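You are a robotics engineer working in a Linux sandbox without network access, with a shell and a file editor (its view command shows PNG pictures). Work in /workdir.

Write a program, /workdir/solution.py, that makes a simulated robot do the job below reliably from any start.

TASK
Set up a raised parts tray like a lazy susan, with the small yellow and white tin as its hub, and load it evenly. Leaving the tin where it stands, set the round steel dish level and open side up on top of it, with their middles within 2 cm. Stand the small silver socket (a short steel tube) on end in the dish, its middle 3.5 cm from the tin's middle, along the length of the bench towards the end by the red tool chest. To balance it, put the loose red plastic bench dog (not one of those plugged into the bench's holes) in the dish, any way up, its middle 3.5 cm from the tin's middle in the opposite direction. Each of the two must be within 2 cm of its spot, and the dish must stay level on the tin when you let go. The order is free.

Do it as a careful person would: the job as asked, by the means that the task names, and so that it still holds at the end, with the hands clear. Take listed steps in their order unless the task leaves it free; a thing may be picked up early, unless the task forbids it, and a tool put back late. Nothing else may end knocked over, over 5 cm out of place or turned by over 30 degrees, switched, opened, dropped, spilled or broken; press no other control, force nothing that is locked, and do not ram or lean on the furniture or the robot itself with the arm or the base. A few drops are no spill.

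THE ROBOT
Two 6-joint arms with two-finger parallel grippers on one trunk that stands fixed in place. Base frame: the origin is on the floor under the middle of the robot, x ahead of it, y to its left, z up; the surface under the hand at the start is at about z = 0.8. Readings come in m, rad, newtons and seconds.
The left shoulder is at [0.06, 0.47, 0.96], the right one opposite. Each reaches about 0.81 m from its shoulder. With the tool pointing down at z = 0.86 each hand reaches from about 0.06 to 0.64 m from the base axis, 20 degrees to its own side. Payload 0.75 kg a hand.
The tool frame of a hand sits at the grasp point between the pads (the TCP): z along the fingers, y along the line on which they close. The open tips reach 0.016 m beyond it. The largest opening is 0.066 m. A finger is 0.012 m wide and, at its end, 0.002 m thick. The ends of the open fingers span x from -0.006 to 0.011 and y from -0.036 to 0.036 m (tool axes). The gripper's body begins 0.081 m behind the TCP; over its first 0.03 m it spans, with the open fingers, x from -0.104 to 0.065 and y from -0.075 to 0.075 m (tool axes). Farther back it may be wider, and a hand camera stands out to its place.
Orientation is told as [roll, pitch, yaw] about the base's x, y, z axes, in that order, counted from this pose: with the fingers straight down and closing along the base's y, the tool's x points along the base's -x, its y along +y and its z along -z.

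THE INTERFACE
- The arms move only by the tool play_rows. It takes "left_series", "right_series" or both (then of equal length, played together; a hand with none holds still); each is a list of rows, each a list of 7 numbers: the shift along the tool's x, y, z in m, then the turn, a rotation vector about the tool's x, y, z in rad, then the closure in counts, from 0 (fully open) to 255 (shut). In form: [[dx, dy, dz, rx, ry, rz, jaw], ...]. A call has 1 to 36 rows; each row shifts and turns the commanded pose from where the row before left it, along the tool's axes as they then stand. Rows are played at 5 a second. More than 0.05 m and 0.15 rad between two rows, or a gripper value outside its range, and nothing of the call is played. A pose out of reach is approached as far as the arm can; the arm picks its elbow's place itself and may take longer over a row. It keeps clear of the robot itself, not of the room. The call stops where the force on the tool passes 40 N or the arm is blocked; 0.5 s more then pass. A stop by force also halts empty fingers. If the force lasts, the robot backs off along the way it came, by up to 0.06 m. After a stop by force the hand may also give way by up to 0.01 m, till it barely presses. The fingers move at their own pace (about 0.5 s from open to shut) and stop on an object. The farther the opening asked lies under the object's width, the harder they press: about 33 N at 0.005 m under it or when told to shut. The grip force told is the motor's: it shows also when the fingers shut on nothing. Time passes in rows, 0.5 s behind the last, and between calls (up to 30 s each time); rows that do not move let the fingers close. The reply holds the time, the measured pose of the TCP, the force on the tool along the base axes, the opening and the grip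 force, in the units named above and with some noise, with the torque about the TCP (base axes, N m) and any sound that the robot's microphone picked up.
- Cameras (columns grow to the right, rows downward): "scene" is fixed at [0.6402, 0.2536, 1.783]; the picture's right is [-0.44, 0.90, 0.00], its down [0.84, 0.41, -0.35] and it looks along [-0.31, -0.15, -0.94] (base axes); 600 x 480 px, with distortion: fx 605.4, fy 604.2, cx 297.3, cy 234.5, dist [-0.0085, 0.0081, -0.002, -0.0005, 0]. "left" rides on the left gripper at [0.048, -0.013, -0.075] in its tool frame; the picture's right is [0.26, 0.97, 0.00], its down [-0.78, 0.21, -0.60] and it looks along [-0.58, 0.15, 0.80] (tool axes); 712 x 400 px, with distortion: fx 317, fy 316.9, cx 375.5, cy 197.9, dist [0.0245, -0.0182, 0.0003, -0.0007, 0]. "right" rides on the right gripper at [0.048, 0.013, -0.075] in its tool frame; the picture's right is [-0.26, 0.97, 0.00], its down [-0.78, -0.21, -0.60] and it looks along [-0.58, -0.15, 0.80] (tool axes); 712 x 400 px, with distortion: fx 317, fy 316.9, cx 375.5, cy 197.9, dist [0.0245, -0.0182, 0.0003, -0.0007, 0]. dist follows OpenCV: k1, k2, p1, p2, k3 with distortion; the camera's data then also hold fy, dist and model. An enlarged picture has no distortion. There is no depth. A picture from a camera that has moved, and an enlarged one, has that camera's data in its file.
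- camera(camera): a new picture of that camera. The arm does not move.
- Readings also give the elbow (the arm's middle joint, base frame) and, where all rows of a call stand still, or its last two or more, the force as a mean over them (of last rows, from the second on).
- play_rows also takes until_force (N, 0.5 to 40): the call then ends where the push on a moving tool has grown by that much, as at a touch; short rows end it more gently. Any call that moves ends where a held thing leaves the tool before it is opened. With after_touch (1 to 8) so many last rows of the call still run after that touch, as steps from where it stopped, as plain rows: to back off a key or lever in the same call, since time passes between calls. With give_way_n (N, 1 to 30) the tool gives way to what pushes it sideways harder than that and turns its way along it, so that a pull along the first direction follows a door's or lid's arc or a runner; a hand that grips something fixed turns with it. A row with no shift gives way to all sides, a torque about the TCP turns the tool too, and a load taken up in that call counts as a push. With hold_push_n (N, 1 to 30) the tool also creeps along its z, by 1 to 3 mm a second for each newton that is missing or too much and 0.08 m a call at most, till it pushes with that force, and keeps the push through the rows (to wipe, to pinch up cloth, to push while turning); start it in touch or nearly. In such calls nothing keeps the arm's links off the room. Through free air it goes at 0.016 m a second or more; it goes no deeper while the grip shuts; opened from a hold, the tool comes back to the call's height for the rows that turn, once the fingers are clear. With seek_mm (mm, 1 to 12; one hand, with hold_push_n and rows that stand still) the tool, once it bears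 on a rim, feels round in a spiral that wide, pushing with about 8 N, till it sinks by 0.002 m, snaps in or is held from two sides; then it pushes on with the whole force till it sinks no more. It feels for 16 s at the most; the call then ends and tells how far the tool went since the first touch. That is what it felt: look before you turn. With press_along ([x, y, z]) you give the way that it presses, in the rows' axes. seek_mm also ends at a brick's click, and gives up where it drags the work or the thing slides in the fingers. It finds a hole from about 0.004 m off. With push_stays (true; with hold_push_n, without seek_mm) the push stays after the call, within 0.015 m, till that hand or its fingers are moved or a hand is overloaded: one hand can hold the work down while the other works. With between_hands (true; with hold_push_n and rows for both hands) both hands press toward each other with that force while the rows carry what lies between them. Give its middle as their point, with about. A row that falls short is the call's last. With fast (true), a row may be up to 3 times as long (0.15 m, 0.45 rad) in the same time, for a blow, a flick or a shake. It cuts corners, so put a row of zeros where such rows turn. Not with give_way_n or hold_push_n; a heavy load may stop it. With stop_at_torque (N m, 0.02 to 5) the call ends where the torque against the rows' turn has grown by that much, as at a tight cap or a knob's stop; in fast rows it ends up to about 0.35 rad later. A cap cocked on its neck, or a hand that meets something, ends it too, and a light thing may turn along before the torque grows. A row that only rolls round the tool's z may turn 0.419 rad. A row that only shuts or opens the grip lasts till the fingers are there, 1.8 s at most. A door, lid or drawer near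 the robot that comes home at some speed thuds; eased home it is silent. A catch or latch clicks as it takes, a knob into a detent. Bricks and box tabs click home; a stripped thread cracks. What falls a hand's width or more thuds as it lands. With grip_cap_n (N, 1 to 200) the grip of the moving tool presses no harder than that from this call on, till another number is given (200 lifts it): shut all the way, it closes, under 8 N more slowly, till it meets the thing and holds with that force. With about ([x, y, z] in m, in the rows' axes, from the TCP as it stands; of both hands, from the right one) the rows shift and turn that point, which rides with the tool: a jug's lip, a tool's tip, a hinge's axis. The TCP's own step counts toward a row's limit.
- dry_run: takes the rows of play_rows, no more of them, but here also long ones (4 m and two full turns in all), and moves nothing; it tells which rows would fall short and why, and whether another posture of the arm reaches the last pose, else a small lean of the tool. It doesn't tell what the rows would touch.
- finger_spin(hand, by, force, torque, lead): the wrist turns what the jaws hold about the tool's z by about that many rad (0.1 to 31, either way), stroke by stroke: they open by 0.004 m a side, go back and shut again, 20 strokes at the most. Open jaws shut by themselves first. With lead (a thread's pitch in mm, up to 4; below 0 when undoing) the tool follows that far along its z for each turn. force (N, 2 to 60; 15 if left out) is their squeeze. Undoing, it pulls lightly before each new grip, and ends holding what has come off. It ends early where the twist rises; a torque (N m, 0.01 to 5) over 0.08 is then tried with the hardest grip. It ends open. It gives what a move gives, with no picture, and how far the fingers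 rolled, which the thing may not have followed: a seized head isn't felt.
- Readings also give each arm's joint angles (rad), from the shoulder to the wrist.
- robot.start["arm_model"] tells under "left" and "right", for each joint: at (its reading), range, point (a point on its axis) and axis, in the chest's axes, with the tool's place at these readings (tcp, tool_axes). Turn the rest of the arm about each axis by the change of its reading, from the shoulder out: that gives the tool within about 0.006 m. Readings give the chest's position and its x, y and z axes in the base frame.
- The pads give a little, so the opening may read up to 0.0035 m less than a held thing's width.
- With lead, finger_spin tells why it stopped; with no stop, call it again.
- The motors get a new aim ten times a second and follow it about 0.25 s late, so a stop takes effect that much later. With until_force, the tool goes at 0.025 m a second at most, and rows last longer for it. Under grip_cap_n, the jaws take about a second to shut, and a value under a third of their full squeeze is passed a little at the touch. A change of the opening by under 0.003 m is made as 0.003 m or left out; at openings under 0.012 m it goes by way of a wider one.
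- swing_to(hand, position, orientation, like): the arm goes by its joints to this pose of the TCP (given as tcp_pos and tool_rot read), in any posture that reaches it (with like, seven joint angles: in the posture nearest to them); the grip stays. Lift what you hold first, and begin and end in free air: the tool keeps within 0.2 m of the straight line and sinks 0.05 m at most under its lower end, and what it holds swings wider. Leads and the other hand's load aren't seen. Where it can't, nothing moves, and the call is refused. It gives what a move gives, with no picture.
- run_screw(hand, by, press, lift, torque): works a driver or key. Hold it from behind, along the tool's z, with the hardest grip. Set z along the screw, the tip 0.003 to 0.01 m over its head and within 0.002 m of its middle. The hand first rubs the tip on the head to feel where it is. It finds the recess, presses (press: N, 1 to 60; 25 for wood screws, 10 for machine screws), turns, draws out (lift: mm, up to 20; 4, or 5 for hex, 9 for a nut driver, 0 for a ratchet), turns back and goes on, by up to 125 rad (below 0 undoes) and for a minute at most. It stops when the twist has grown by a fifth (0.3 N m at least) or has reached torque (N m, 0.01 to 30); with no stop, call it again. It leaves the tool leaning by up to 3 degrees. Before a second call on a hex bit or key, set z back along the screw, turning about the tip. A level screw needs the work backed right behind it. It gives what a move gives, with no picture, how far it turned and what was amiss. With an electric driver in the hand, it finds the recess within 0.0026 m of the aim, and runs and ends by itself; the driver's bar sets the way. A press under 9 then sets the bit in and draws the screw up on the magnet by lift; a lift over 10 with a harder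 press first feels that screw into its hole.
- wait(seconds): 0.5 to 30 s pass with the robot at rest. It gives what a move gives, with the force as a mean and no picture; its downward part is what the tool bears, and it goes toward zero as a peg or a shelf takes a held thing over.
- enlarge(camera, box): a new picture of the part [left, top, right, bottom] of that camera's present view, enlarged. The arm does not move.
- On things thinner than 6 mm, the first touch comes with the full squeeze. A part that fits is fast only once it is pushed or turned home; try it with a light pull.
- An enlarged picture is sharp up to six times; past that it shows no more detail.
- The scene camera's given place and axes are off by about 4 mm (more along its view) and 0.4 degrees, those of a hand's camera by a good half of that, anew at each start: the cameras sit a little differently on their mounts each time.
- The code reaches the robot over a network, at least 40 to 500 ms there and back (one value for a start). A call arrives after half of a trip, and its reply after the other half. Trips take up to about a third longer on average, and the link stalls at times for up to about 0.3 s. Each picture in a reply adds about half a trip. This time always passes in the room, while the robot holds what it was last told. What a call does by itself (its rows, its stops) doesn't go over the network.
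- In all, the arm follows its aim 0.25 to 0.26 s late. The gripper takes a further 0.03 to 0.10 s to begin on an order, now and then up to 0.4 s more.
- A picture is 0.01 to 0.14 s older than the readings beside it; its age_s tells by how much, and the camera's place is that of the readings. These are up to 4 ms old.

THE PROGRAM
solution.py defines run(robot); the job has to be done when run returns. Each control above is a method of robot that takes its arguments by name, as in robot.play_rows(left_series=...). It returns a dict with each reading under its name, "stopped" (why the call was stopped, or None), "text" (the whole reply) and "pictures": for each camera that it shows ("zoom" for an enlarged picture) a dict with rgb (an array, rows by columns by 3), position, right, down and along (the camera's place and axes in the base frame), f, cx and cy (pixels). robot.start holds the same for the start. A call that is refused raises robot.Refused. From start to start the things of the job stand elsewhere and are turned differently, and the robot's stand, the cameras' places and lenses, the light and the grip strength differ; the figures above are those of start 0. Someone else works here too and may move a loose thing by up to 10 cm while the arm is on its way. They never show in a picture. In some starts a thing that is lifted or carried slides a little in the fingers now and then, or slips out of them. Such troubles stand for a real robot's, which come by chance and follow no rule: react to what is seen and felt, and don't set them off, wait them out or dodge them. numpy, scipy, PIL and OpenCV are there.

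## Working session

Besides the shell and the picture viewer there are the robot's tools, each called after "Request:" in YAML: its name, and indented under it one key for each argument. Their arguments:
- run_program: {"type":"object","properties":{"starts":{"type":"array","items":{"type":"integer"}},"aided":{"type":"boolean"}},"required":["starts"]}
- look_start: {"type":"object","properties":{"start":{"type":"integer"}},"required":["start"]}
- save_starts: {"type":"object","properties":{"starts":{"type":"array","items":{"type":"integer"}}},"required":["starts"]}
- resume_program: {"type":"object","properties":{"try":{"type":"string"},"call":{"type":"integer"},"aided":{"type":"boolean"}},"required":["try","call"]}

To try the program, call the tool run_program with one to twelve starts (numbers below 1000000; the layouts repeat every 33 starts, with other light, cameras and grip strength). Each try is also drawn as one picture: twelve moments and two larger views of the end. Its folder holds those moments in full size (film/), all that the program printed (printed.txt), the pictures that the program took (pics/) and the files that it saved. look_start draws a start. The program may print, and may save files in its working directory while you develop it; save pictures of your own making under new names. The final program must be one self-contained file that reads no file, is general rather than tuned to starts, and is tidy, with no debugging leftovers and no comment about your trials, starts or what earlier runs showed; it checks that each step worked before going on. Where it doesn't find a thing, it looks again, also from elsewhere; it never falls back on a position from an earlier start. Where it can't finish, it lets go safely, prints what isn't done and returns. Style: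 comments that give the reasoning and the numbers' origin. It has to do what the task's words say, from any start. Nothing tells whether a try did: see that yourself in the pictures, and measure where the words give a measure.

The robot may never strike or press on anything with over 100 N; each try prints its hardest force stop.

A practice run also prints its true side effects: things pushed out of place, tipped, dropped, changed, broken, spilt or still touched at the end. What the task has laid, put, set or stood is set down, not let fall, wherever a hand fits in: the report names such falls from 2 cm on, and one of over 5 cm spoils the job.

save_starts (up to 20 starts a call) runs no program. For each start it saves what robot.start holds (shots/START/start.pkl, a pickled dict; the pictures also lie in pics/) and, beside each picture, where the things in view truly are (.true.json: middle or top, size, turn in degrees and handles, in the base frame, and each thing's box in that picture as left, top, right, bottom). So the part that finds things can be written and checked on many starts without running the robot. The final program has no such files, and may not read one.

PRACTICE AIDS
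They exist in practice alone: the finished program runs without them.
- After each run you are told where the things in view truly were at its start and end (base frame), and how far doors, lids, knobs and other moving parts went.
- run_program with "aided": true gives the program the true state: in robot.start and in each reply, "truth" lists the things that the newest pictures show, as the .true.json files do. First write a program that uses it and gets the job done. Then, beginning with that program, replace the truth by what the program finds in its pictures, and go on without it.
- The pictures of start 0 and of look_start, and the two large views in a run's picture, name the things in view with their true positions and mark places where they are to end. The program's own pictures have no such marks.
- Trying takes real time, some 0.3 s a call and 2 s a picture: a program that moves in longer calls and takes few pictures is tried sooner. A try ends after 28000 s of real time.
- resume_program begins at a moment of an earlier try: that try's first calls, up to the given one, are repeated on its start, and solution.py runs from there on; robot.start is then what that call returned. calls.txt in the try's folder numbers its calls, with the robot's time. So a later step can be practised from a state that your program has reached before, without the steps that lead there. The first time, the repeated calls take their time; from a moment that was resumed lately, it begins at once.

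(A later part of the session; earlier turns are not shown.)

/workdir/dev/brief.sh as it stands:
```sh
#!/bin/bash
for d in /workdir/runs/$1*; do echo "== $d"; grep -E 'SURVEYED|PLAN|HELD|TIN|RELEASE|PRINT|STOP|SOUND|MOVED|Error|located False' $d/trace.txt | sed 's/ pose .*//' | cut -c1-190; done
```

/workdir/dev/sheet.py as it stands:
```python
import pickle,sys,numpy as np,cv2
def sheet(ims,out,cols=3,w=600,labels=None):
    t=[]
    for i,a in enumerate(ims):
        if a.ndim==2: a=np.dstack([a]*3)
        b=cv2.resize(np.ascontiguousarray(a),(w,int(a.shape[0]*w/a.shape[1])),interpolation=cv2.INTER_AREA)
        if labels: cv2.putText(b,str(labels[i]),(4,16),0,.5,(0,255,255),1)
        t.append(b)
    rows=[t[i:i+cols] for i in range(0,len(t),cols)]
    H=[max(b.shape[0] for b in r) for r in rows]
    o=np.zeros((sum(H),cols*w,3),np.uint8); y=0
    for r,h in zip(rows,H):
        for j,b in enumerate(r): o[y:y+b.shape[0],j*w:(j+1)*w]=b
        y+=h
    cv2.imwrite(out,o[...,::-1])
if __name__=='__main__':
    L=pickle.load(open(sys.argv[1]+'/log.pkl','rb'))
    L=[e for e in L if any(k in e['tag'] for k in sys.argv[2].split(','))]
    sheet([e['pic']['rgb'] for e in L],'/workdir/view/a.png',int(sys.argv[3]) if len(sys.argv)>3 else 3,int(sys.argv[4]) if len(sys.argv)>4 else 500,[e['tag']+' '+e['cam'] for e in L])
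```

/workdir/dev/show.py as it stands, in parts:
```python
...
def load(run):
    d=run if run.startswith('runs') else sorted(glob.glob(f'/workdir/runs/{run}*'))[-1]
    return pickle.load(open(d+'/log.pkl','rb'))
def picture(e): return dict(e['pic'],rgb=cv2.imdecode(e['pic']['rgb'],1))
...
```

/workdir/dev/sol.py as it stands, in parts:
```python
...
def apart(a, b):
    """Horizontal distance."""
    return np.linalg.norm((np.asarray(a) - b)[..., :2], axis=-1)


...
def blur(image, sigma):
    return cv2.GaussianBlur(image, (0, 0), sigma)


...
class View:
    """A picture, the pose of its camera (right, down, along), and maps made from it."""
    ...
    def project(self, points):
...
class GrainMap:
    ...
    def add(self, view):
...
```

View /workdir/start0/pics/000_scene.png

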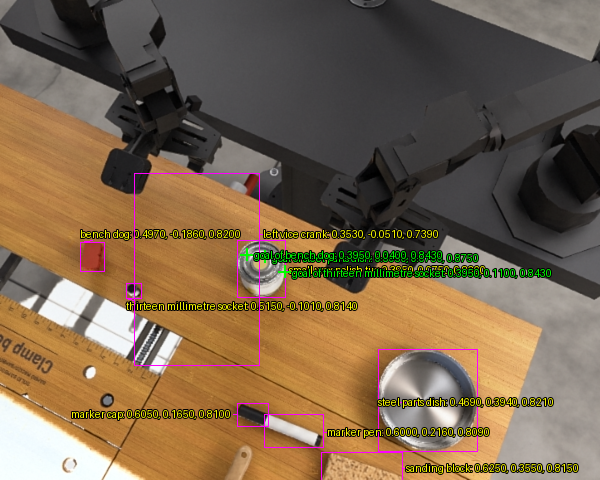

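```bash
cd /workdir && cat shots/0/pics/000_scene.true.json | python -c "
import json,sys
for t in json.load(sys.stdin)['things']: print({k:v for k,v in t.items() if k in('name','centre','size','yaw','tilt')})"; dev/brief.sh 011_start1 | head -60
```

```text
{'name': 'steel parts dish', 'centre': [0.469, 0.394, 0.821], 'size': [0.15, 0.146, 0.042], 'yaw': -66.0, 'tilt': 0}
{'name': 'small wax polish tin', 'centre': [0.395, 0.075, 0.836], 'size': [0.074, 0.074, 0.072], 'yaw': -90.0, 'tilt': 0}
{'name': 'thirteen millimetre socket', 'centre': [0.515, -0.101, 0.814], 'size': [0.019, 0.018, 0.028], 'yaw': -36.0, 'tilt': 0}
{'name': 'bench dog', 'centre': [0.497, -0.186, 0.82], 'size': [0.044, 0.027, 0.041], 'yaw': -156.0, 'tilt': 0}
{'name': 'left vice crank', 'centre': [0.353, -0.051, 0.739]}
{'name': 'marker pen', 'centre': [0.6, 0.216, 0.809], 'size': [0.018, 0.018, 0.122], 'yaw': 5.0, 'tilt': 90}
{'name': 'marker cap', 'centre': [0.605, 0.165, 0.81], 'size': [0.02, 0.019, 0.045], 'yaw': 5.0, 'tilt': 90}
{'name': 'sanding block', 'centre': [0.625, 0.355, 0.815], 'size': [0.11, 0.062, 0.03], 'yaw': -82.0, 'tilt': 0}
== /workdir/runs/011_start1
[  4.6 c13 p11] SURVEYED dish 0.53 [-0.5 -2.3  0. ] tin 0.62 [0. 0. 0.] socket 0.81 [-1.1  0.2  0. ] dog 0.98 [-0.3  0.3  0.5]
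[  4.6 c13 p11] PLAN dog right cost 0.75 spot [ 400. -160.  800.] tilt 0 width 0.027
[ 33.6 c26 p16]   HELD dog [ 3.  -0.2 16. ] lean 0 width 27.0 | true [ 4.1  0.2 14.5] err [-1.1 -0.4  1.5] tilt 0 foot 0.824
[ 35.8 c28 p17]   HELD dog [ 2.4 -0.4 16.7] lean 0 width 27.0 | true [ 3.3  0.4 14.7] err [-0.9 -0.9  2.1] tilt 0 foot 0.836
[ 39.7 c30 p18]   HELD dog [ 2.6 -0.6 16.3] lean 0 width 27.0 | true [ 3.2 -0.6 14.2] err [-0.6  0.   2. ] tilt 1 foot 0.826
[ 52.6 c41 p19] RELEASE dog foot over support -2.0
[ 64.9 c50 p23] SURVEYED dish 0.53 [-0.6 -2.3  0. ] tin 0.63 [0.1 0.2 0. ] socket 0.81 [-1.2  0.5  0. ] dog 0.98 [-0.2  1.3 -0.5]
[ 64.9 c50 p23] PLAN dish left cost 0.91 spot [335.8  88.4 872. ] tilt 20 width 0.002
[ 88.5 c64 p29]   HELD dish [  3.5 -61.8  37.9] lean 2 width 3.7 | true [  2.3 -60.4  37.2] err [ 1.1 -1.4  0.7] tilt 1 foot 0.816
[ 94.0 c67 p31]   HELD dish [  3.2 -61.   36.3] lean 2 width 3.7 | true [  3.7 -59.9  35.4] err [-0.5 -1.1  0.9] tilt 1 foot 0.903
[ 99.4 c70 p33]   HELD dish [  3.7 -60.9  35.3] lean 1 width 3.7 | true [  3.9 -61.8  36.8] err [-0.2  0.9 -1.5] tilt 1 foot 0.918
[112.0 c79 p34] RELEASE dish foot over support 1.0
[122.3 c86 p37] SURVEYED tin 0.63 [0.1 0.2 0. ] dish 0.51 [-0.2 -0.3  0. ] socket 0.81 [-1.2  0.5  0. ] dog 0.98 [-0.2  1.4 -0.5]
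[136.3 c91 p38] TIN moved [ 0.2 -8.3  0. ] fit 0.67 err [ 0.3 -8.1  0. ]
[136.3 c91 p38] PLAN socket left cost 1.33 spot [336.  115.2 886. ] tilt 20 width 0.018
[158.8 c104 p43]   HELD socket [ 4.3 -0.   6.7] lean 0 width 17.4 | true [4.  0.9 7.1] err [ 0.3 -0.9 -0.5] tilt 0 foot 0.822
[161.8 c106 p44]   HELD socket [ 4.3 -0.   6.7] lean 0 width 17.4 | true [4.1 0.4 6.4] err [ 0.1 -0.4  0.3] tilt 0 foot 0.898
[166.0 c108 p45]   HELD socket [ 4.3 -0.   6.7] lean 0 width 17.4 | true [ 4.6 -0.3  6.7] err [-0.3  0.3  0. ] tilt 0 foot 0.909
[177.6 c118 p46] RELEASE socket foot over support -1.0
[261.2 c159 p67] SURVEYED tin 0.67 [ 0.3 -8.1  0. ] dish 0.50 [-0.6  0.9  0. ] socket 0.76 [252.3 146.8 -91. ] dog 0.98 [-0.1  1.1 -0.5]
[261.2 c159 p67] PLAN socket left cost 4.10 spot [336.  115.2 886. ] tilt 45 width 0.018
[296.6 c179 p72]   HELD socket [ 7.1 -0.  14.3] lean 90 width 16.3 | true [-134.  -267.1   51.3] err [141.1 267.1 -37. ] tilt 0 foot 0.886
[300.9 c181 p73]   HELD socket [ 7.1 -0.  14.3] lean 51 width 16.6 | true [-122.1  -54.1  -20.3] err [129.2  54.1  34.5] tilt 0 foot 0.886
[306.9 c182 p73] MOVED steel parts dish [0.34, 0.083, 0.893] -> [0.318, 0.04, 0.893] tilt 1 since pic 73
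[306.9 c182 p73] MOVED small wax polish tin [0.339, 0.086, 0.836] -> [0.321, 0.057, 0.836] tilt 1 since pic 73
[306.9 c183 p74]   HELD socket [ 7.1 -0.  14.3] lean 0 width 16.3 | true [-50.3  22.5 -13.1] err [ 57.4 -22.5  27.4] tilt 0 foot 0.886
[313.2 c188 p75] RELEASE socket foot over support 18.6
[315.2 c189 p75] MOVED steel parts dish [0.318, 0.037, 0.896] -> [0.32, 0.035, 0.893] tilt 0 since pic 75
[398.5 c229 p96] SURVEYED tin 0.67 [18.3 25.9  0. ] dish 0.49 [-0.6  1.1  0. ] socket 0.67 [ 37.7  59.2 -91. ] dog 0.98 [-0.2  1.2 -0.5]
[398.5 c229 p96] PLAN dish left cost 0.85 spot [336.   80.2 872. ] tilt 20 width 0.002
[422.0 c240 p100] MOVED steel parts dish [0.32, 0.035, 0.893] -> [0.314, 0.041, 0.894] tilt 2 since pic 100
[422.0 c240 p100] MOVED thirteen millimetre socket [0.315, 0.055, 0.9] -> [0.31, 0.064, 0.901] tilt 2 since pic 100
[423.2 c241 p100] MOVED thirteen millimetre socket [0.31, 0.064, 0.901] -> [0.31, 0.067, 0.917] tilt 1 since pic 100
[423.2 c243 p102]   HELD dish [ 10.  -60.6  32.5] lean 2 width 2.2 | true [ 10.  -61.3  35.1] err [ 0.1  0.7 -2.6] tilt 1 foot 0.887
[426.6 c244 p102] MOVED thirteen millimetre socket [0.31, 0.067, 0.918] -> [0.311, 0.068, 0.945] tilt 1 since pic 102
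[426.6 c246 p104]   HELD dish [ 10.9 -60.6  32.1] lean 3 width 2.2 | true [ 10.4 -61.   35. ] err [ 0.4  0.4 -2.9] tilt 2 foot 0.915
[430.6 c247 p104] MOVED thirteen millimetre socket [0.311, 0.068, 0.946] -> [0.333, 0.101, 0.939] tilt 2 since pic 104
[430.6 c247 p104] SOUND heard: thud
[430.6 c249 p106]   HELD dish [ 11.1 -60.6  31.6] lean 1 width 2.2 | true [  9.7 -60.6  35.3] err [ 1.4  0.  -3.7] tilt 2 foot 0.907
[434.5 c250 p106] MOVED thirteen millimetre socket [0.333, 0.101, 0.939] -> [0.337, 0.099, 0.912] tilt 3 since pic 106
[437.2 c253 p107] MOVED thirteen millimetre socket [0.336, 0.1, 0.91] -> [0.336, 0.1, 0.906] tilt 3 since pic 107
[443.0 c258 p107] RELEASE dish foot over support 0.1
[445.2 c259 p107] MOVED thirteen millimetre socket [0.337, 0.101, 0.899] -> [0.334, 0.098, 0.9] tilt 0 since pic 107
[526.1 c299 p128] SURVEYED tin 0.67 [20.3 23.9  0. ] dish 0.51 [-0.5  0.   0. ] socket 0.76 [ 30.3  61.8 -91. ] dog 0.97 [-0.1  1.2 -0.5]
[540.4 c304 p129] TIN moved [-19.9 -24.4   0. ] fit 0.54 err [ 0.4 -0.4  0. ]
[540.4 c304 p129] PLAN dish left cost 0.85 spot [316.2  55.8 872. ] tilt 20 width 0.002
[562.3 c316 p133] MOVED thirteen millimetre socket [0.335, 0.099, 0.9] -> [0.332, 0.099, 0.908] tilt 2 since pic 133
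[562.3 c318 p135]   HELD dish [  5.2 -60.1  41.5] lean 4 width 2.2 | true [  3.8 -59.8  45.7] err [ 1.4 -0.3 -4.2] tilt 1 foot 0.879
[565.8 c319 p135] MOVED thirteen millimetre socket [0.332, 0.099, 0.909] -> [0.333, 0.099, 0.945] tilt 1 since pic 135
[565.8 c321 p137]   HELD dish [  5. -60.  42.] lean 4 width 2.2 | true [  3.8 -60.3  45.5] err [ 1.2  0.3 -3.5] tilt 1 foot 0.915
[569.6 c322 p137] MOVED thirteen millimetre socket [0.333, 0.099, 0.946] -> [0.314, 0.073, 0.937] tilt 3 since pic 137
[569.6 c324 p139]   HELD dish [  4.9 -59.9  41.9] lean 0 width 2.2 | true [  4.4 -60.3  46.6] err [ 0.5  0.4 -4.7] tilt 3 foot 0.905
[573.6 c325 p139] MOVED thirteen millimetre socket [0.314, 0.073, 0.937] -> [0.314, 0.073, 0.91] tilt 3 since pic 139
[577.5 c329 p140] MOVED thirteen millimetre socket [0.314, 0.074, 0.913] -> [0.313, 0.074, 0.908] tilt 3 since pic 140
[583.4 c334 p140] RELEASE dish foot over support 4.4
[585.5 c335 p140] MOVED steel parts dish [0.318, 0.052, 0.896] -> [0.317, 0.049, 0.893] tilt 0 since pic 140
[670.3 c375 p161] SURVEYED tin 0.54 [ 0.4 -0.4  0. ] dish 0.50 [-0.4  0.6  0. ] socket 0.75 [ 83.6 179.8 -91. ] dog 0.97 [-0.3  1.3 -0.5]
[685.8 c380 p162] TIN moved [-0.7  0.5  0. ] fit 0.57 err [-0.3  0.1  0. ]
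[685.8 c380 p162] PLAN socket left cost 4.47 spot [315.5  91.3 886. ] tilt 45 width 0.018
```

```bash
cd /workdir && cat > dev/t_indish.py <<'E'
import sys; sys.path.insert(0,'/workdir/dev')
from show import *
N=dict(dish='steel parts dish',tin='small wax polish tin',socket='thirteen millimetre socket',dog='bench dog')
ims=[];lab=[]
for run in ('011_start0','011_start1','011_start17','011_start3','011_start5','011_start7'):
    L=load('runs/'+run); got=0; last=None
    for e in L:
        if e['kind']!='pic' or not e['zoom']: continue
        s=e['truth'].get(N['socket']); d=e['truth'].get(N['dog'])
        if not s or not .895<s['centre'][2]<.905 or e['pic']['f']<3000: continue
        v=View(picture(e)); p=v.project(np.array(s['centre']))
        key=d['centre'][2]>.88
        if np.abs(p-(300,240)).max()<120 and key!=last:
            last=key; ims.append(np.uint8(v.rgb)); lab.append(f"{run[4:]} {e['n']}"); got+=1
            if got>=2: break
sheet(ims,'/workdir/view/a.png',4,450,lab)
E
python dev/t_indish.py
```

```text
(no output)
```

View /workdir/view/a.png

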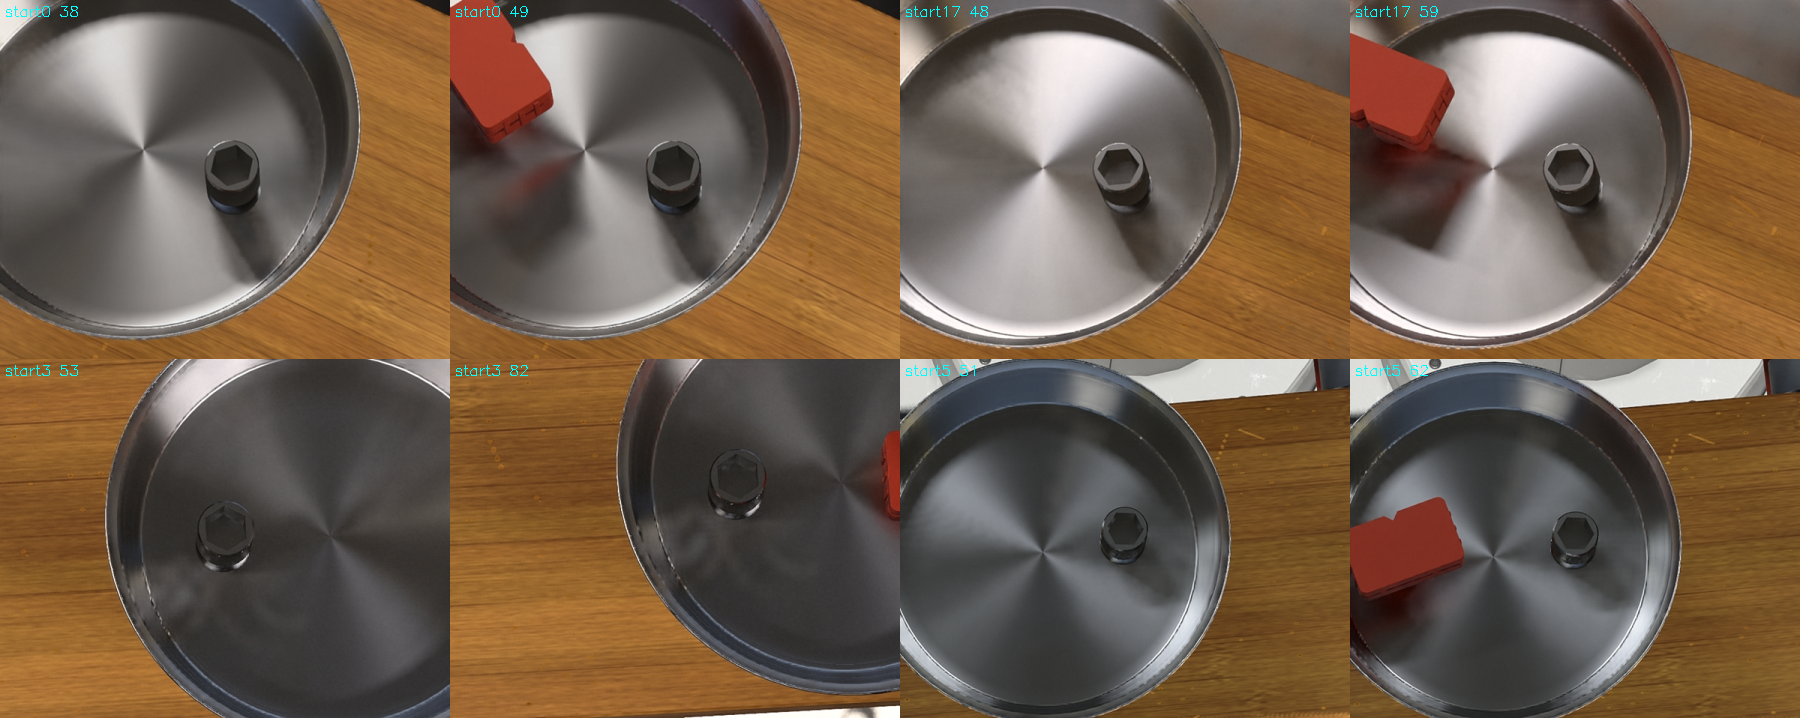

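```bash
cd /workdir && sed -i "s/e\['pic'\]\['f'\]<3000/e['pic']['f']<5.5*L0/; s/L=load('runs\/'+run);/L=load('runs\/'+run); L0=min(e['pic']['f'] for e in L if e['kind']=='pic' and e['zoom'])\/2.9;/; s/for run in (.*):/for run in ('011_start1','011_start7'):/; s/,4,450,/,2,800,/" dev/t_indish.py && python dev/t_indish.py; dev/brief.sh 011_start7 | head -30; dev/brief.sh 011_start17 | head -50
```

```text
== /workdir/runs/011_start7
[  4.2 c15 p13] SURVEYED dish 0.65 [-0.2 -1.1  0. ] tin 0.64 [0. 0. 0.] socket 0.87 [-0.8  0.8  0. ] dog 0.97 [-1.9 -8.7  0.5]
[  4.2 c15 p13] PLAN socket right cost 0.60 spot [ 520. -140.  800.] tilt 10 width 0.018
[ 34.9 c29 p18]   HELD socket [ 4.5 -0.   8.2] lean 0 width 17.7 | true [ 4.5 -0.7  8.2] err [0.1 0.7 0. ] tilt 1 foot 0.822
[ 36.6 c31 p19]   HELD socket [ 4.5 -0.   8.2] lean 0 width 17.7 | true [ 3.9 -1.   8.1] err [0.7 1.  0.2] tilt 1 foot 0.832
[ 40.5 c33 p20]   HELD socket [ 4.5 -0.   8.2] lean 0 width 17.7 | true [ 4.2 -0.4  8.2] err [0.3 0.3 0. ] tilt 0 foot 0.825
[ 51.3 c43 p21] RELEASE socket foot over support -1.2
[ 63.8 c52 p25] SURVEYED dish 0.66 [-0.2 -1.1  0. ] tin 0.63 [-0.  -0.2  0. ] socket 0.88 [-0.5  0.9  0. ] dog 0.97 [-1.8 -8.7  0.5]
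[ 63.8 c52 p25] PLAN dog right cost 0.76 spot [ 420. -160.  800.] tilt 10 width 0.027
[ 88.6 c65 p30]   HELD dog [ 4.7 -0.2 14.3] lean 0 width 27.0 | true [ 5.1 -0.1 12.8] err [-0.5 -0.1  1.5] tilt 0 foot 0.823
[ 90.6 c67 p31]   HELD dog [ 4.7  0.  14.1] lean 1 width 27.0 | true [ 5.5 -0.3 12. ] err [-0.8  0.3  2.1] tilt 0 foot 0.835
[ 93.8 c69 p32]   HELD dog [ 4.5  0.  14.2] lean 0 width 27.0 | true [ 5.7  0.  12. ] err [-1.2 -0.   2.2] tilt 1 foot 0.824
[105.2 c79 p33] RELEASE dog foot over support -1.8
[117.5 c88 p37] SURVEYED dish 0.66 [-0.2 -1.1  0. ] tin 0.63 [ 0. -0.  0.] socket 0.88 [-0.5  0.9  0. ] dog 0.97 [ -1.9 -11.2  -0.5]
[117.5 c88 p37] PLAN dish left cost 0.89 spot [418.4  27.7 872. ] tilt 20 width 0.002
[140.2 c102 p43]   HELD dish [ 2.7 60.6 36.7] lean 1 width 2.5 | true [ 3.5 61.3 36.1] err [-0.8 -0.7  0.5] tilt 1 foot 0.812
[144.8 c105 p45]   HELD dish [ 3.2 60.7 36.8] lean 2 width 2.5 | true [ 3.4 61.3 36.6] err [-0.2 -0.6  0.1] tilt 1 foot 0.9
[150.1 c108 p47]   HELD dish [ 4.8 60.7 40.9] lean 1 width 2.5 | true [ 4.  59.6 43.4] err [ 0.8  1.1 -2.5] tilt 0 foot 0.91
[163.2 c118 p48] RELEASE dish foot over support 0.1
[172.3 c125 p51] SURVEYED tin 0.63 [0. 1. 0.] dish 0.63 [-0.2 -0.5  0. ] socket 0.88 [-0.5  0.9  0. ] dog 0.95 [ -1.9 -11.1  -0.5]
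[187.5 c130 p52] TIN moved [ 0.8 -4.   0. ] fit 0.64 err [ 0.8 -3.   0. ]
[187.5 c130 p52] PLAN socket right cost 1.80 spot [419.2  58.7 886. ] tilt 28 width 0.018
[209.7 c143 p57]   HELD socket [ 4.4 -0.   7.1] lean 0 width 18.3 | true [ 3.5 -0.7  6.3] err [0.9 0.7 0.8] tilt 1 foot 0.822
[213.1 c145 p58]   HELD socket [ 4.4 -0.   7.1] lean 0 width 18.3 | true [ 2.2 -0.8  6.3] err [2.2 0.8 0.8] tilt 1 foot 0.941
[216.8 c147 p59]  look right located False
[216.8 c147 p59]   HELD socket [ 4.4 -0.   7.1] lean 0 width 18.3 | true [ 2.4 -0.6  7.2] err [ 2.1  0.6 -0.1] tilt 1 foot 0.906
[220.8 c151 p60]  look right located False
[230.2 c159 p60] RELEASE socket foot over support -1.6
[313.7 c201 p82] SURVEYED tin 0.64 [ 0.8 -3.   0. ] dish 0.63 [-0.1 -0.4  0. ] socket 0.76 [219.  246.3 -91. ] dog 0.96 [ 0.2  0.4 -0.5]
[313.7 c201 p82] PLAN socket left cost 5.13 spot [419.2  58.7 886. ] tilt 52 width 0.018
== /workdir/runs/011_start17
[  5.0 c13 p11] SURVEYED dish 0.65 [-1.7 -0.1  0. ] tin 0.72 [0. 0. 0.] socket 0.87 [-0.2  1.3  0. ] dog 0.98 [0.3 0.4 0.5]
[  5.0 c13 p11] PLAN dog right cost 0.63 spot [360. -60. 800.] tilt 0 width 0.027
[ 34.9 c26 p16]   HELD dog [ 2.9 -0.2 17.2] lean 0 width 27.0 | true [ 4.  -0.2 15.8] err [-1.2  0.   1.4] tilt 0 foot 0.82
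[ 39.3 c28 p17]   HELD dog [ 3.1 -0.1 17.1] lean 1 width 27.0 | true [ 3.6 -0.6 16. ] err [-0.5  0.5  1.1] tilt 0 foot 0.903
[ 43.7 c30 p18]   HELD dog [ 3.  -0.1 17.1] lean 0 width 27.0 | true [ 2.8 -0.9 16.3] err [0.2 0.8 0.8] tilt 0 foot 0.826
[ 55.9 c40 p19] RELEASE dog foot over support -1.5
[ 67.9 c49 p23] SURVEYED dish 0.65 [-1.7 -0.   0. ] tin 0.72 [ 0.1 -0.   0. ] socket 0.86 [-0.3  1.4  0. ] dog 0.95 [-0.8 -0.2 -0.5]
[ 67.9 c49 p23] PLAN dish right cost 0.93 spot [ 365.9 -220.5  872. ] tilt 20 width 0.002
[ 91.8 c63 p29]   HELD dish [ -1.3 -60.8  37.2] lean 1 width 2.3 | true [  0.6 -62.4  37.1] err [-1.9  1.6  0.1] tilt 1 foot 0.811
[ 97.7 c66 p31]   HELD dish [ -0.2 -61.1  36.9] lean 1 width 2.3 | true [ -0.1 -60.6  37.4] err [-0.1 -0.4 -0.5] tilt 2 foot 0.903
[102.7 c69 p33]   HELD dish [ -0.4 -61.1  37.3] lean 0 width 2.3 | true [ -0.8 -60.7  36.7] err [ 0.4 -0.4  0.6] tilt 1 foot 0.913
[106.6 c71 p34]  look right located False
[119.0 c79 p34] RELEASE dish foot over support -1.9
[127.6 c86 p37] SURVEYED tin 0.72 [-0.9 -1.   0. ] dish 0.57 [-0.1  0.3  0. ] socket 0.86 [-0.2  1.3  0. ] dog 0.95 [-0.8 -0.2 -0.5]
[144.2 c91 p38] TIN moved [-0.  0.  0.] fit 0.67 err [-0.9 -1.   0. ]
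[144.2 c91 p38] PLAN socket right cost 0.54 spot [ 365.8 -185.4  886. ] tilt 0 width 0.018
[167.5 c104 p43]   HELD socket [ 2.3 -0.   6.2] lean 0 width 18.2 | true [ 2.4 -1.2  6. ] err [-0.1  1.2  0.2] tilt 1 foot 0.821
[171.1 c106 p44]   HELD socket [ 2.3 -0.   6.2] lean 0 width 18.2 | true [ 2.7 -0.6  5.5] err [-0.4  0.6  0.8] tilt 1 foot 0.939
[175.2 c108 p45]   HELD socket [ 2.3 -0.   6.2] lean 0 width 18.2 | true [ 2.2 -0.3  5.6] err [0.  0.3 0.6] tilt 1 foot 0.91
[189.4 c119 p46] RELEASE socket foot over support -0.7
[199.1 c126 p49] SURVEYED tin 0.67 [-0.9 -1.   0. ] dish 0.55 [-0.1 -0.7  0. ] socket 0.61 [-0.5  0.7  0. ] dog 0.95 [-0.8 -0.2 -0.5]
[199.1 c126 p49] PLAN dog right cost 0.62 spot [ 365.8 -255.4  886. ] tilt 0 width 0.027
[224.3 c139 p54]   HELD dog [ 1.9 -0.1 16.7] lean 1 width 27.0 | true [ 2.2 -1.5 15.9] err [-0.3  1.5  0.8] tilt 0 foot 0.822
[227.8 c141 p55]   HELD dog [ 1.8 -0.  16.8] lean 0 width 27.0 | true [ 2.2 -0.6 15.4] err [-0.3  0.6  1.4] tilt 0 foot 0.936
[232.1 c143 p56]   HELD dog [ 2.1  0.3 16.1] lean 1 width 27.0 | true [ 2.8  0.1 15.1] err [-0.8  0.2  1. ] tilt 0 foot 0.91
[244.5 c153 p57] RELEASE dog foot over support -1.6
[332.4 c192 p76] SURVEYED tin 0.67 [-0.9 -1.   0. ] dish 0.50 [-0.1 -0.7  0. ] socket 0.60 [-0.2 -0.7  0. ] dog 0.71 [-104.4  509.5  -84. ]
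[332.4 c192 p76] PLAN dog left cost 0.72 spot [320.   0. 800.] tilt 0 width 0.027
[341.7 c195 p77] PRINT Setback: the dog is not where it was.
[431.1 c233 p96] SURVEYED tin 0.67 [-0.9 -1.   0. ] dish 0.50 [-0.1 -0.7  0. ] socket 0.62 [-0.5 -0.3  0. ] dog 0.69 [-104.4  509.7  -84. ]
[431.1 c233 p96] PLAN dog left cost 0.80 spot [320.   0. 800.] tilt 0 width 0.027
[440.2 c236 p97] PRINT Setback: the dog is not where it was.
[526.4 c274 p116] SURVEYED tin 0.67 [-0.9 -1.   0. ] dish 0.50 [-0.1 -0.7  0. ] socket 0.60 [-0.6 -0.4  0. ] dog 0.65 [ -51.8 -428.7  -92.5]
[526.4 c274 p116] PLAN dog right cost 0.87 spot [ 365.8 -255.4  886. ] tilt 0 width 0.044
[538.1 c277 p117]  look right located False
[538.1 c277 p117] PRINT Setback: the right hand's picture does not match the bench.
[627.6 c315 p136] SURVEYED tin 0.67 [-0.9 -1.   0. ] dish 0.50 [-0.1 -0.7  0. ] socket 0.59 [-0.7 -0.2  0. ] dog 0.64 [ -54.4 -427.9  -92.5]
[627.6 c315 p136] PLAN dog right cost 1.37 spot [ 365.8 -255.4  886. ] tilt 0 width 0.044
[639.1 c318 p137]  look right located False
[639.1 c318 p137] PRINT Setback: the right hand's picture does not match the bench.
[728.4 c356 p156] SURVEYED tin 0.67 [-0.9 -1.   0. ] dish 0.50 [-0.1 -0.7  0. ] socket 0.60 [-0.6 -0.4  0. ] dog 0.65 [ -52.9 -429.6  -92.5]
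[728.4 c356 p156] PLAN dog right cost 1.73 spot [ 365.8 -255.4  886. ] tilt 0 width 0.044
[740.1 c359 p157] PRINT Setback: the dog is not where it was.
[831.0 c397 p176] SURVEYED tin 0.67 [-0.9 -1.   0. ] dish 0.50 [-0.1 -0.7  0. ] socket 0.60 [-0.6 -0.4  0. ] dog 0.73 [-102.9  510.4  -84. ]
[831.0 c397 p176] PLAN dog left cost 1.18 spot [320.   0. 800.] tilt 0 width 0.027
[840.7 c400 p177] PRINT Setback: the dog is not where it was.
[931.0 c438 p196] SURVEYED tin 0.67 [-0.9 -1.   0. ] dish 0.50 [ 0.2 -0.5  0. ] socket 0.59 [-0.7 -0.2  0. ] dog 0.64 [-109.5  496.2  -92.5]
[931.0 c438 p196] PLAN dog left cost 1.86 spot [320.   0. 800.] tilt 15 width 0.044
[940.3 c441 p197] PRINT Setback: the dog is not where it was.
```

View /workdir/view/a.png

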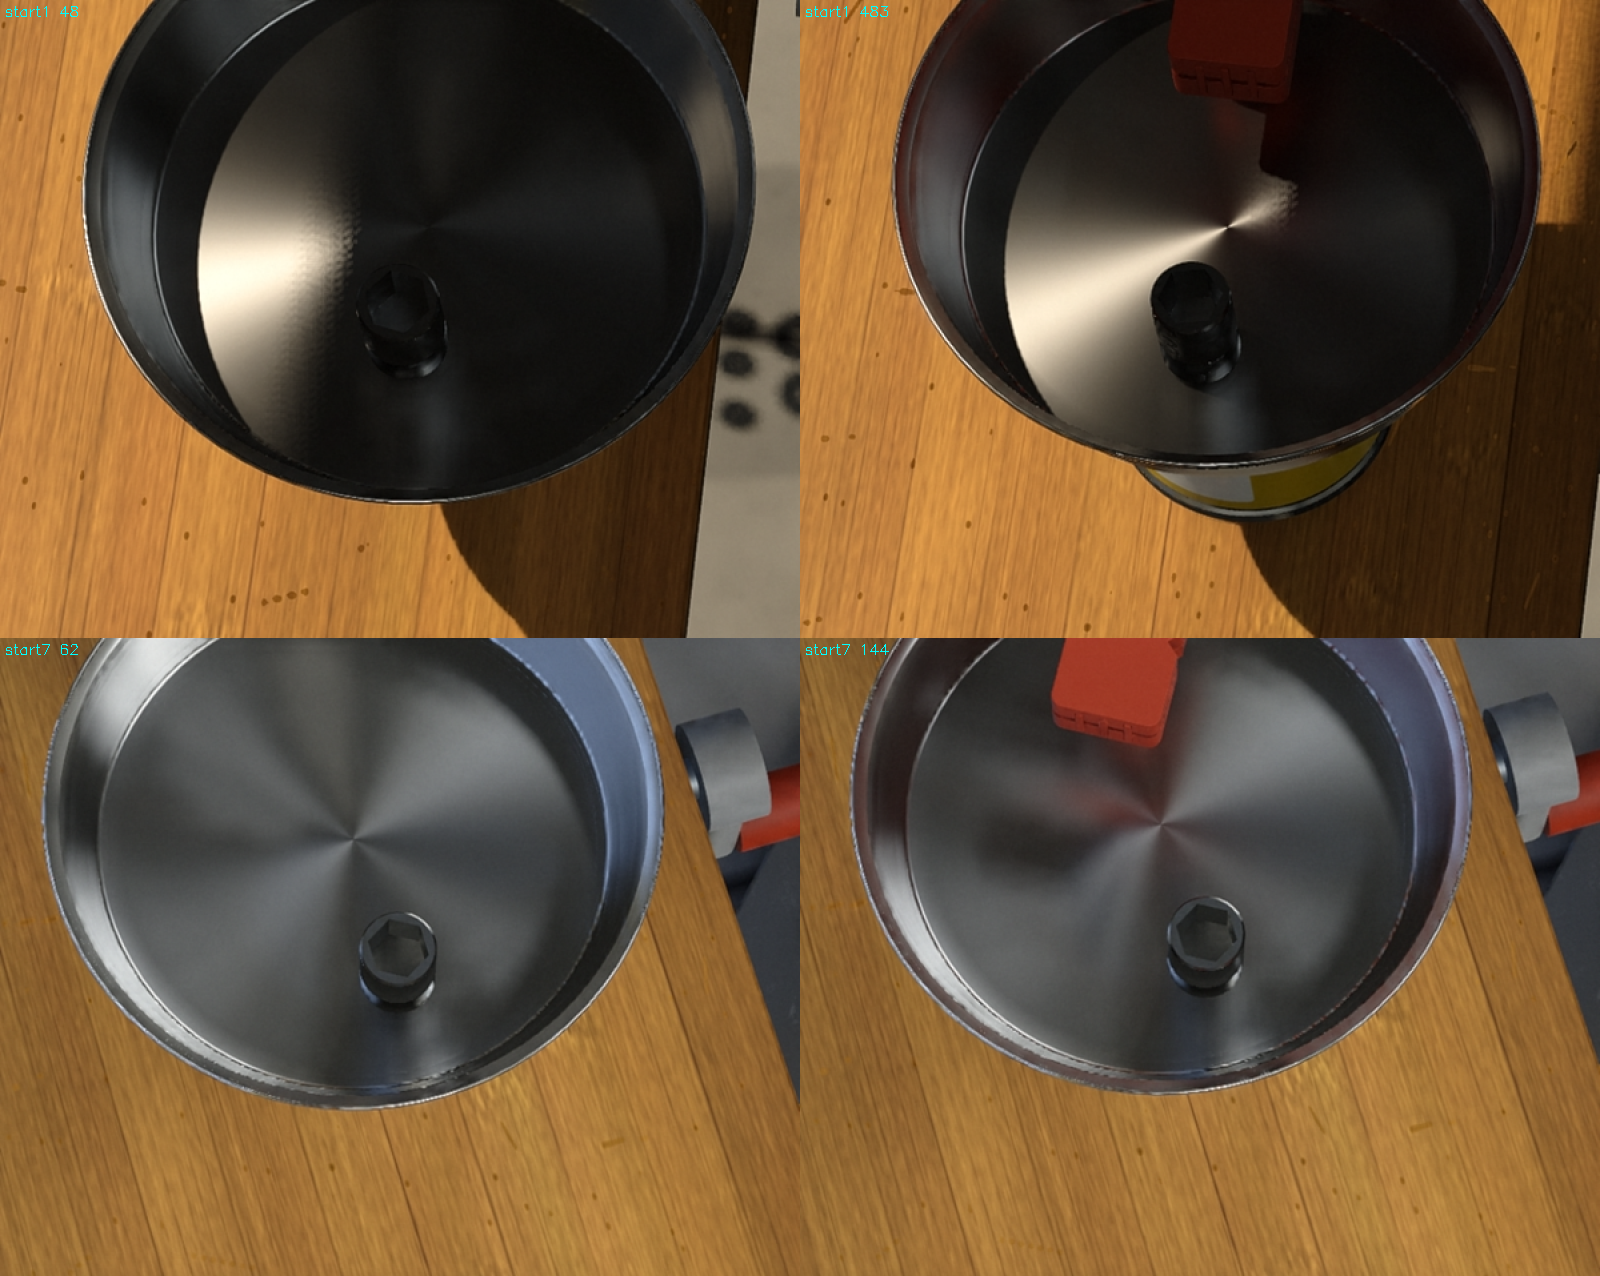

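```bash
cd /workdir && cat > dev/mkset.py <<'E'
"""Collect scene close-ups with truth (in the map frame) from runs: dev/set.pkl"""
import sys; sys.path.insert(0,'/workdir/dev')
from show import *
N=dict(dish='steel parts dish',tin='small wax polish tin',socket='thirteen millimetre socket',dog='bench dog')
out=[]
for d in sorted(glob.glob('/workdir/runs/*')):
    if int(d.split('/')[-1][:3])<11: continue
    L=load('runs/'+d.split('/')[-1]); pics={e['n']:e for e in L if e['kind']=='pic'}
    f0=min(e['pic']['f'] for e in pics.values() if e['zoom'])/2.9
    tin=max([e for e in L if e['kind']=='fit' and e['name']=='tin' and e['n']<16],key=lambda e:e['fit'])
    off=(tin['place']-pics[tin['n']]['truth'][N['tin']]['centre'])*[1,1,0]
    seen=set()
    for n,e in pics.items():
        if not e['zoom'] or e['pic']['f']<3.2*f0: continue
        v=View(picture(e)); T={k:dict(e['truth'][m],place=np.array(e['truth'][m]['centre'])+off) for k,m in N.items() if m in e['truth']}
        for k in T:
            p=v.project(T[k]['place'])
            if T[k]['at']==n and np.abs(p-(300,240)).max()<100 and (k=='dish')==(e['pic']['f']<5*f0):
                key=(k,tuple(np.round(np.r_[[T[j]['centre'] for j in T if apart(T[j]['place'],T[k]['place'])<.1]].ravel()/.006)))
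                if key not in seen:
                    seen.add(key); out.append(dict(run=d.split('/')[-1],n=n,name=k,pic=e['pic'],T=T))
pickle.dump(out,open('/workdir/dev/set.pkl','wb'))
import collections
print(collections.Counter((o['name'],o['run'],round(o['T'][o['name']]['foot_top_z'][0],2),o['T'][o['name']]['tilt']>30) for o in out if o['name'] in('socket','dog')))
E
python dev/mkset.py
```

```text
Counter({('socket', '011_start1', 0.89, False): 8, ('socket', '011_start5', 0.89, False): 5, ('socket', '011_start1', 0.8, False): 4, ('dog', '011_start1', 0.8, False): 4, ('socket', '011_start3', 0.89, False): 4, ('dog', '011_start3', 0.89, True): 4, ('dog', '011_start1', 0.89, False): 3, ('socket', '011_start3', 0.8, False): 3, ('dog', '011_start0', 0.8, False): 2, ('socket', '011_start0', 0.89, False): 2, ('dog', '011_start17', 0.8, False): 2, ('socket', '011_start17', 0.89, False): 2, ('dog', '011_start3', 0.8, True): 2, ('socket', '011_start5', 0.8, False): 2, ('dog', '011_start5', 0.87, True): 2, ('socket', '011_start7', 0.8, False): 2, ('dog', '011_start7', 0.8, False): 2, ('socket', '011_start7', 0.89, False): 2, ('socket', '011_start0', 0.8, False): 1, ('dog', '011_start0', 0.89, False): 1, ('socket', '011_start17', 0.8, False): 1, ('dog', '011_start17', 0.89, False): 1, ('dog', '011_start3', 0.8, False): 1, ('dog', '011_start5', 0.8, False): 1, ('dog', '011_start5', 0.89, False): 1, ('dog', '011_start5', 0.89, True): 1, ('dog', '011_start7', 0.89, False): 1})
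```

```bash
cd /workdir && cat > dev/t_edge.py <<'E'
import sys; sys.path.insert(0,'/workdir/dev')
from show import *
D=pickle.load(open('/workdir/dev/set.pkl','rb')); ims=[];lab=[];runs=set()
for o in D:
    if o['name']=='socket' and o['T']['socket']['centre'][2]>.88 and o['run'] not in runs:
        runs.add(o['run']); v=View(picture(o)); c=v.project(o['T']['socket']['place']).astype(int)
        w=np.s_[c[1]-75:c[1]+75,c[0]-75:c[0]+75]
        g=np.log(blur(v.rgb,1.0).mean(2)+10); gy,gx=np.gradient(g); s=np.hypot(gx,gy)
        rgb=v.rgb[w]; rgb=np.uint8(255*np.clip(rgb/np.percentile(rgb,80)*.6,0,1)**.8)
        lev=np.exp(blur(np.log(s+1e-4),15))
        ims+=[cv2.resize(rgb,None,fx=3,fy=3,interpolation=cv2.INTER_CUBIC),cv2.resize(np.uint8(255*(s/(s+3*lev))[w])[...,None].repeat(3,2),None,fx=3,fy=3)]
        lab+=[o['run'],f'{lev[w].min():.4f} {lev[w].max():.4f}']
sheet(ims,'/workdir/view/a.png',4,450,lab)
E
python dev/t_edge.py
```

```text
(no output)
```

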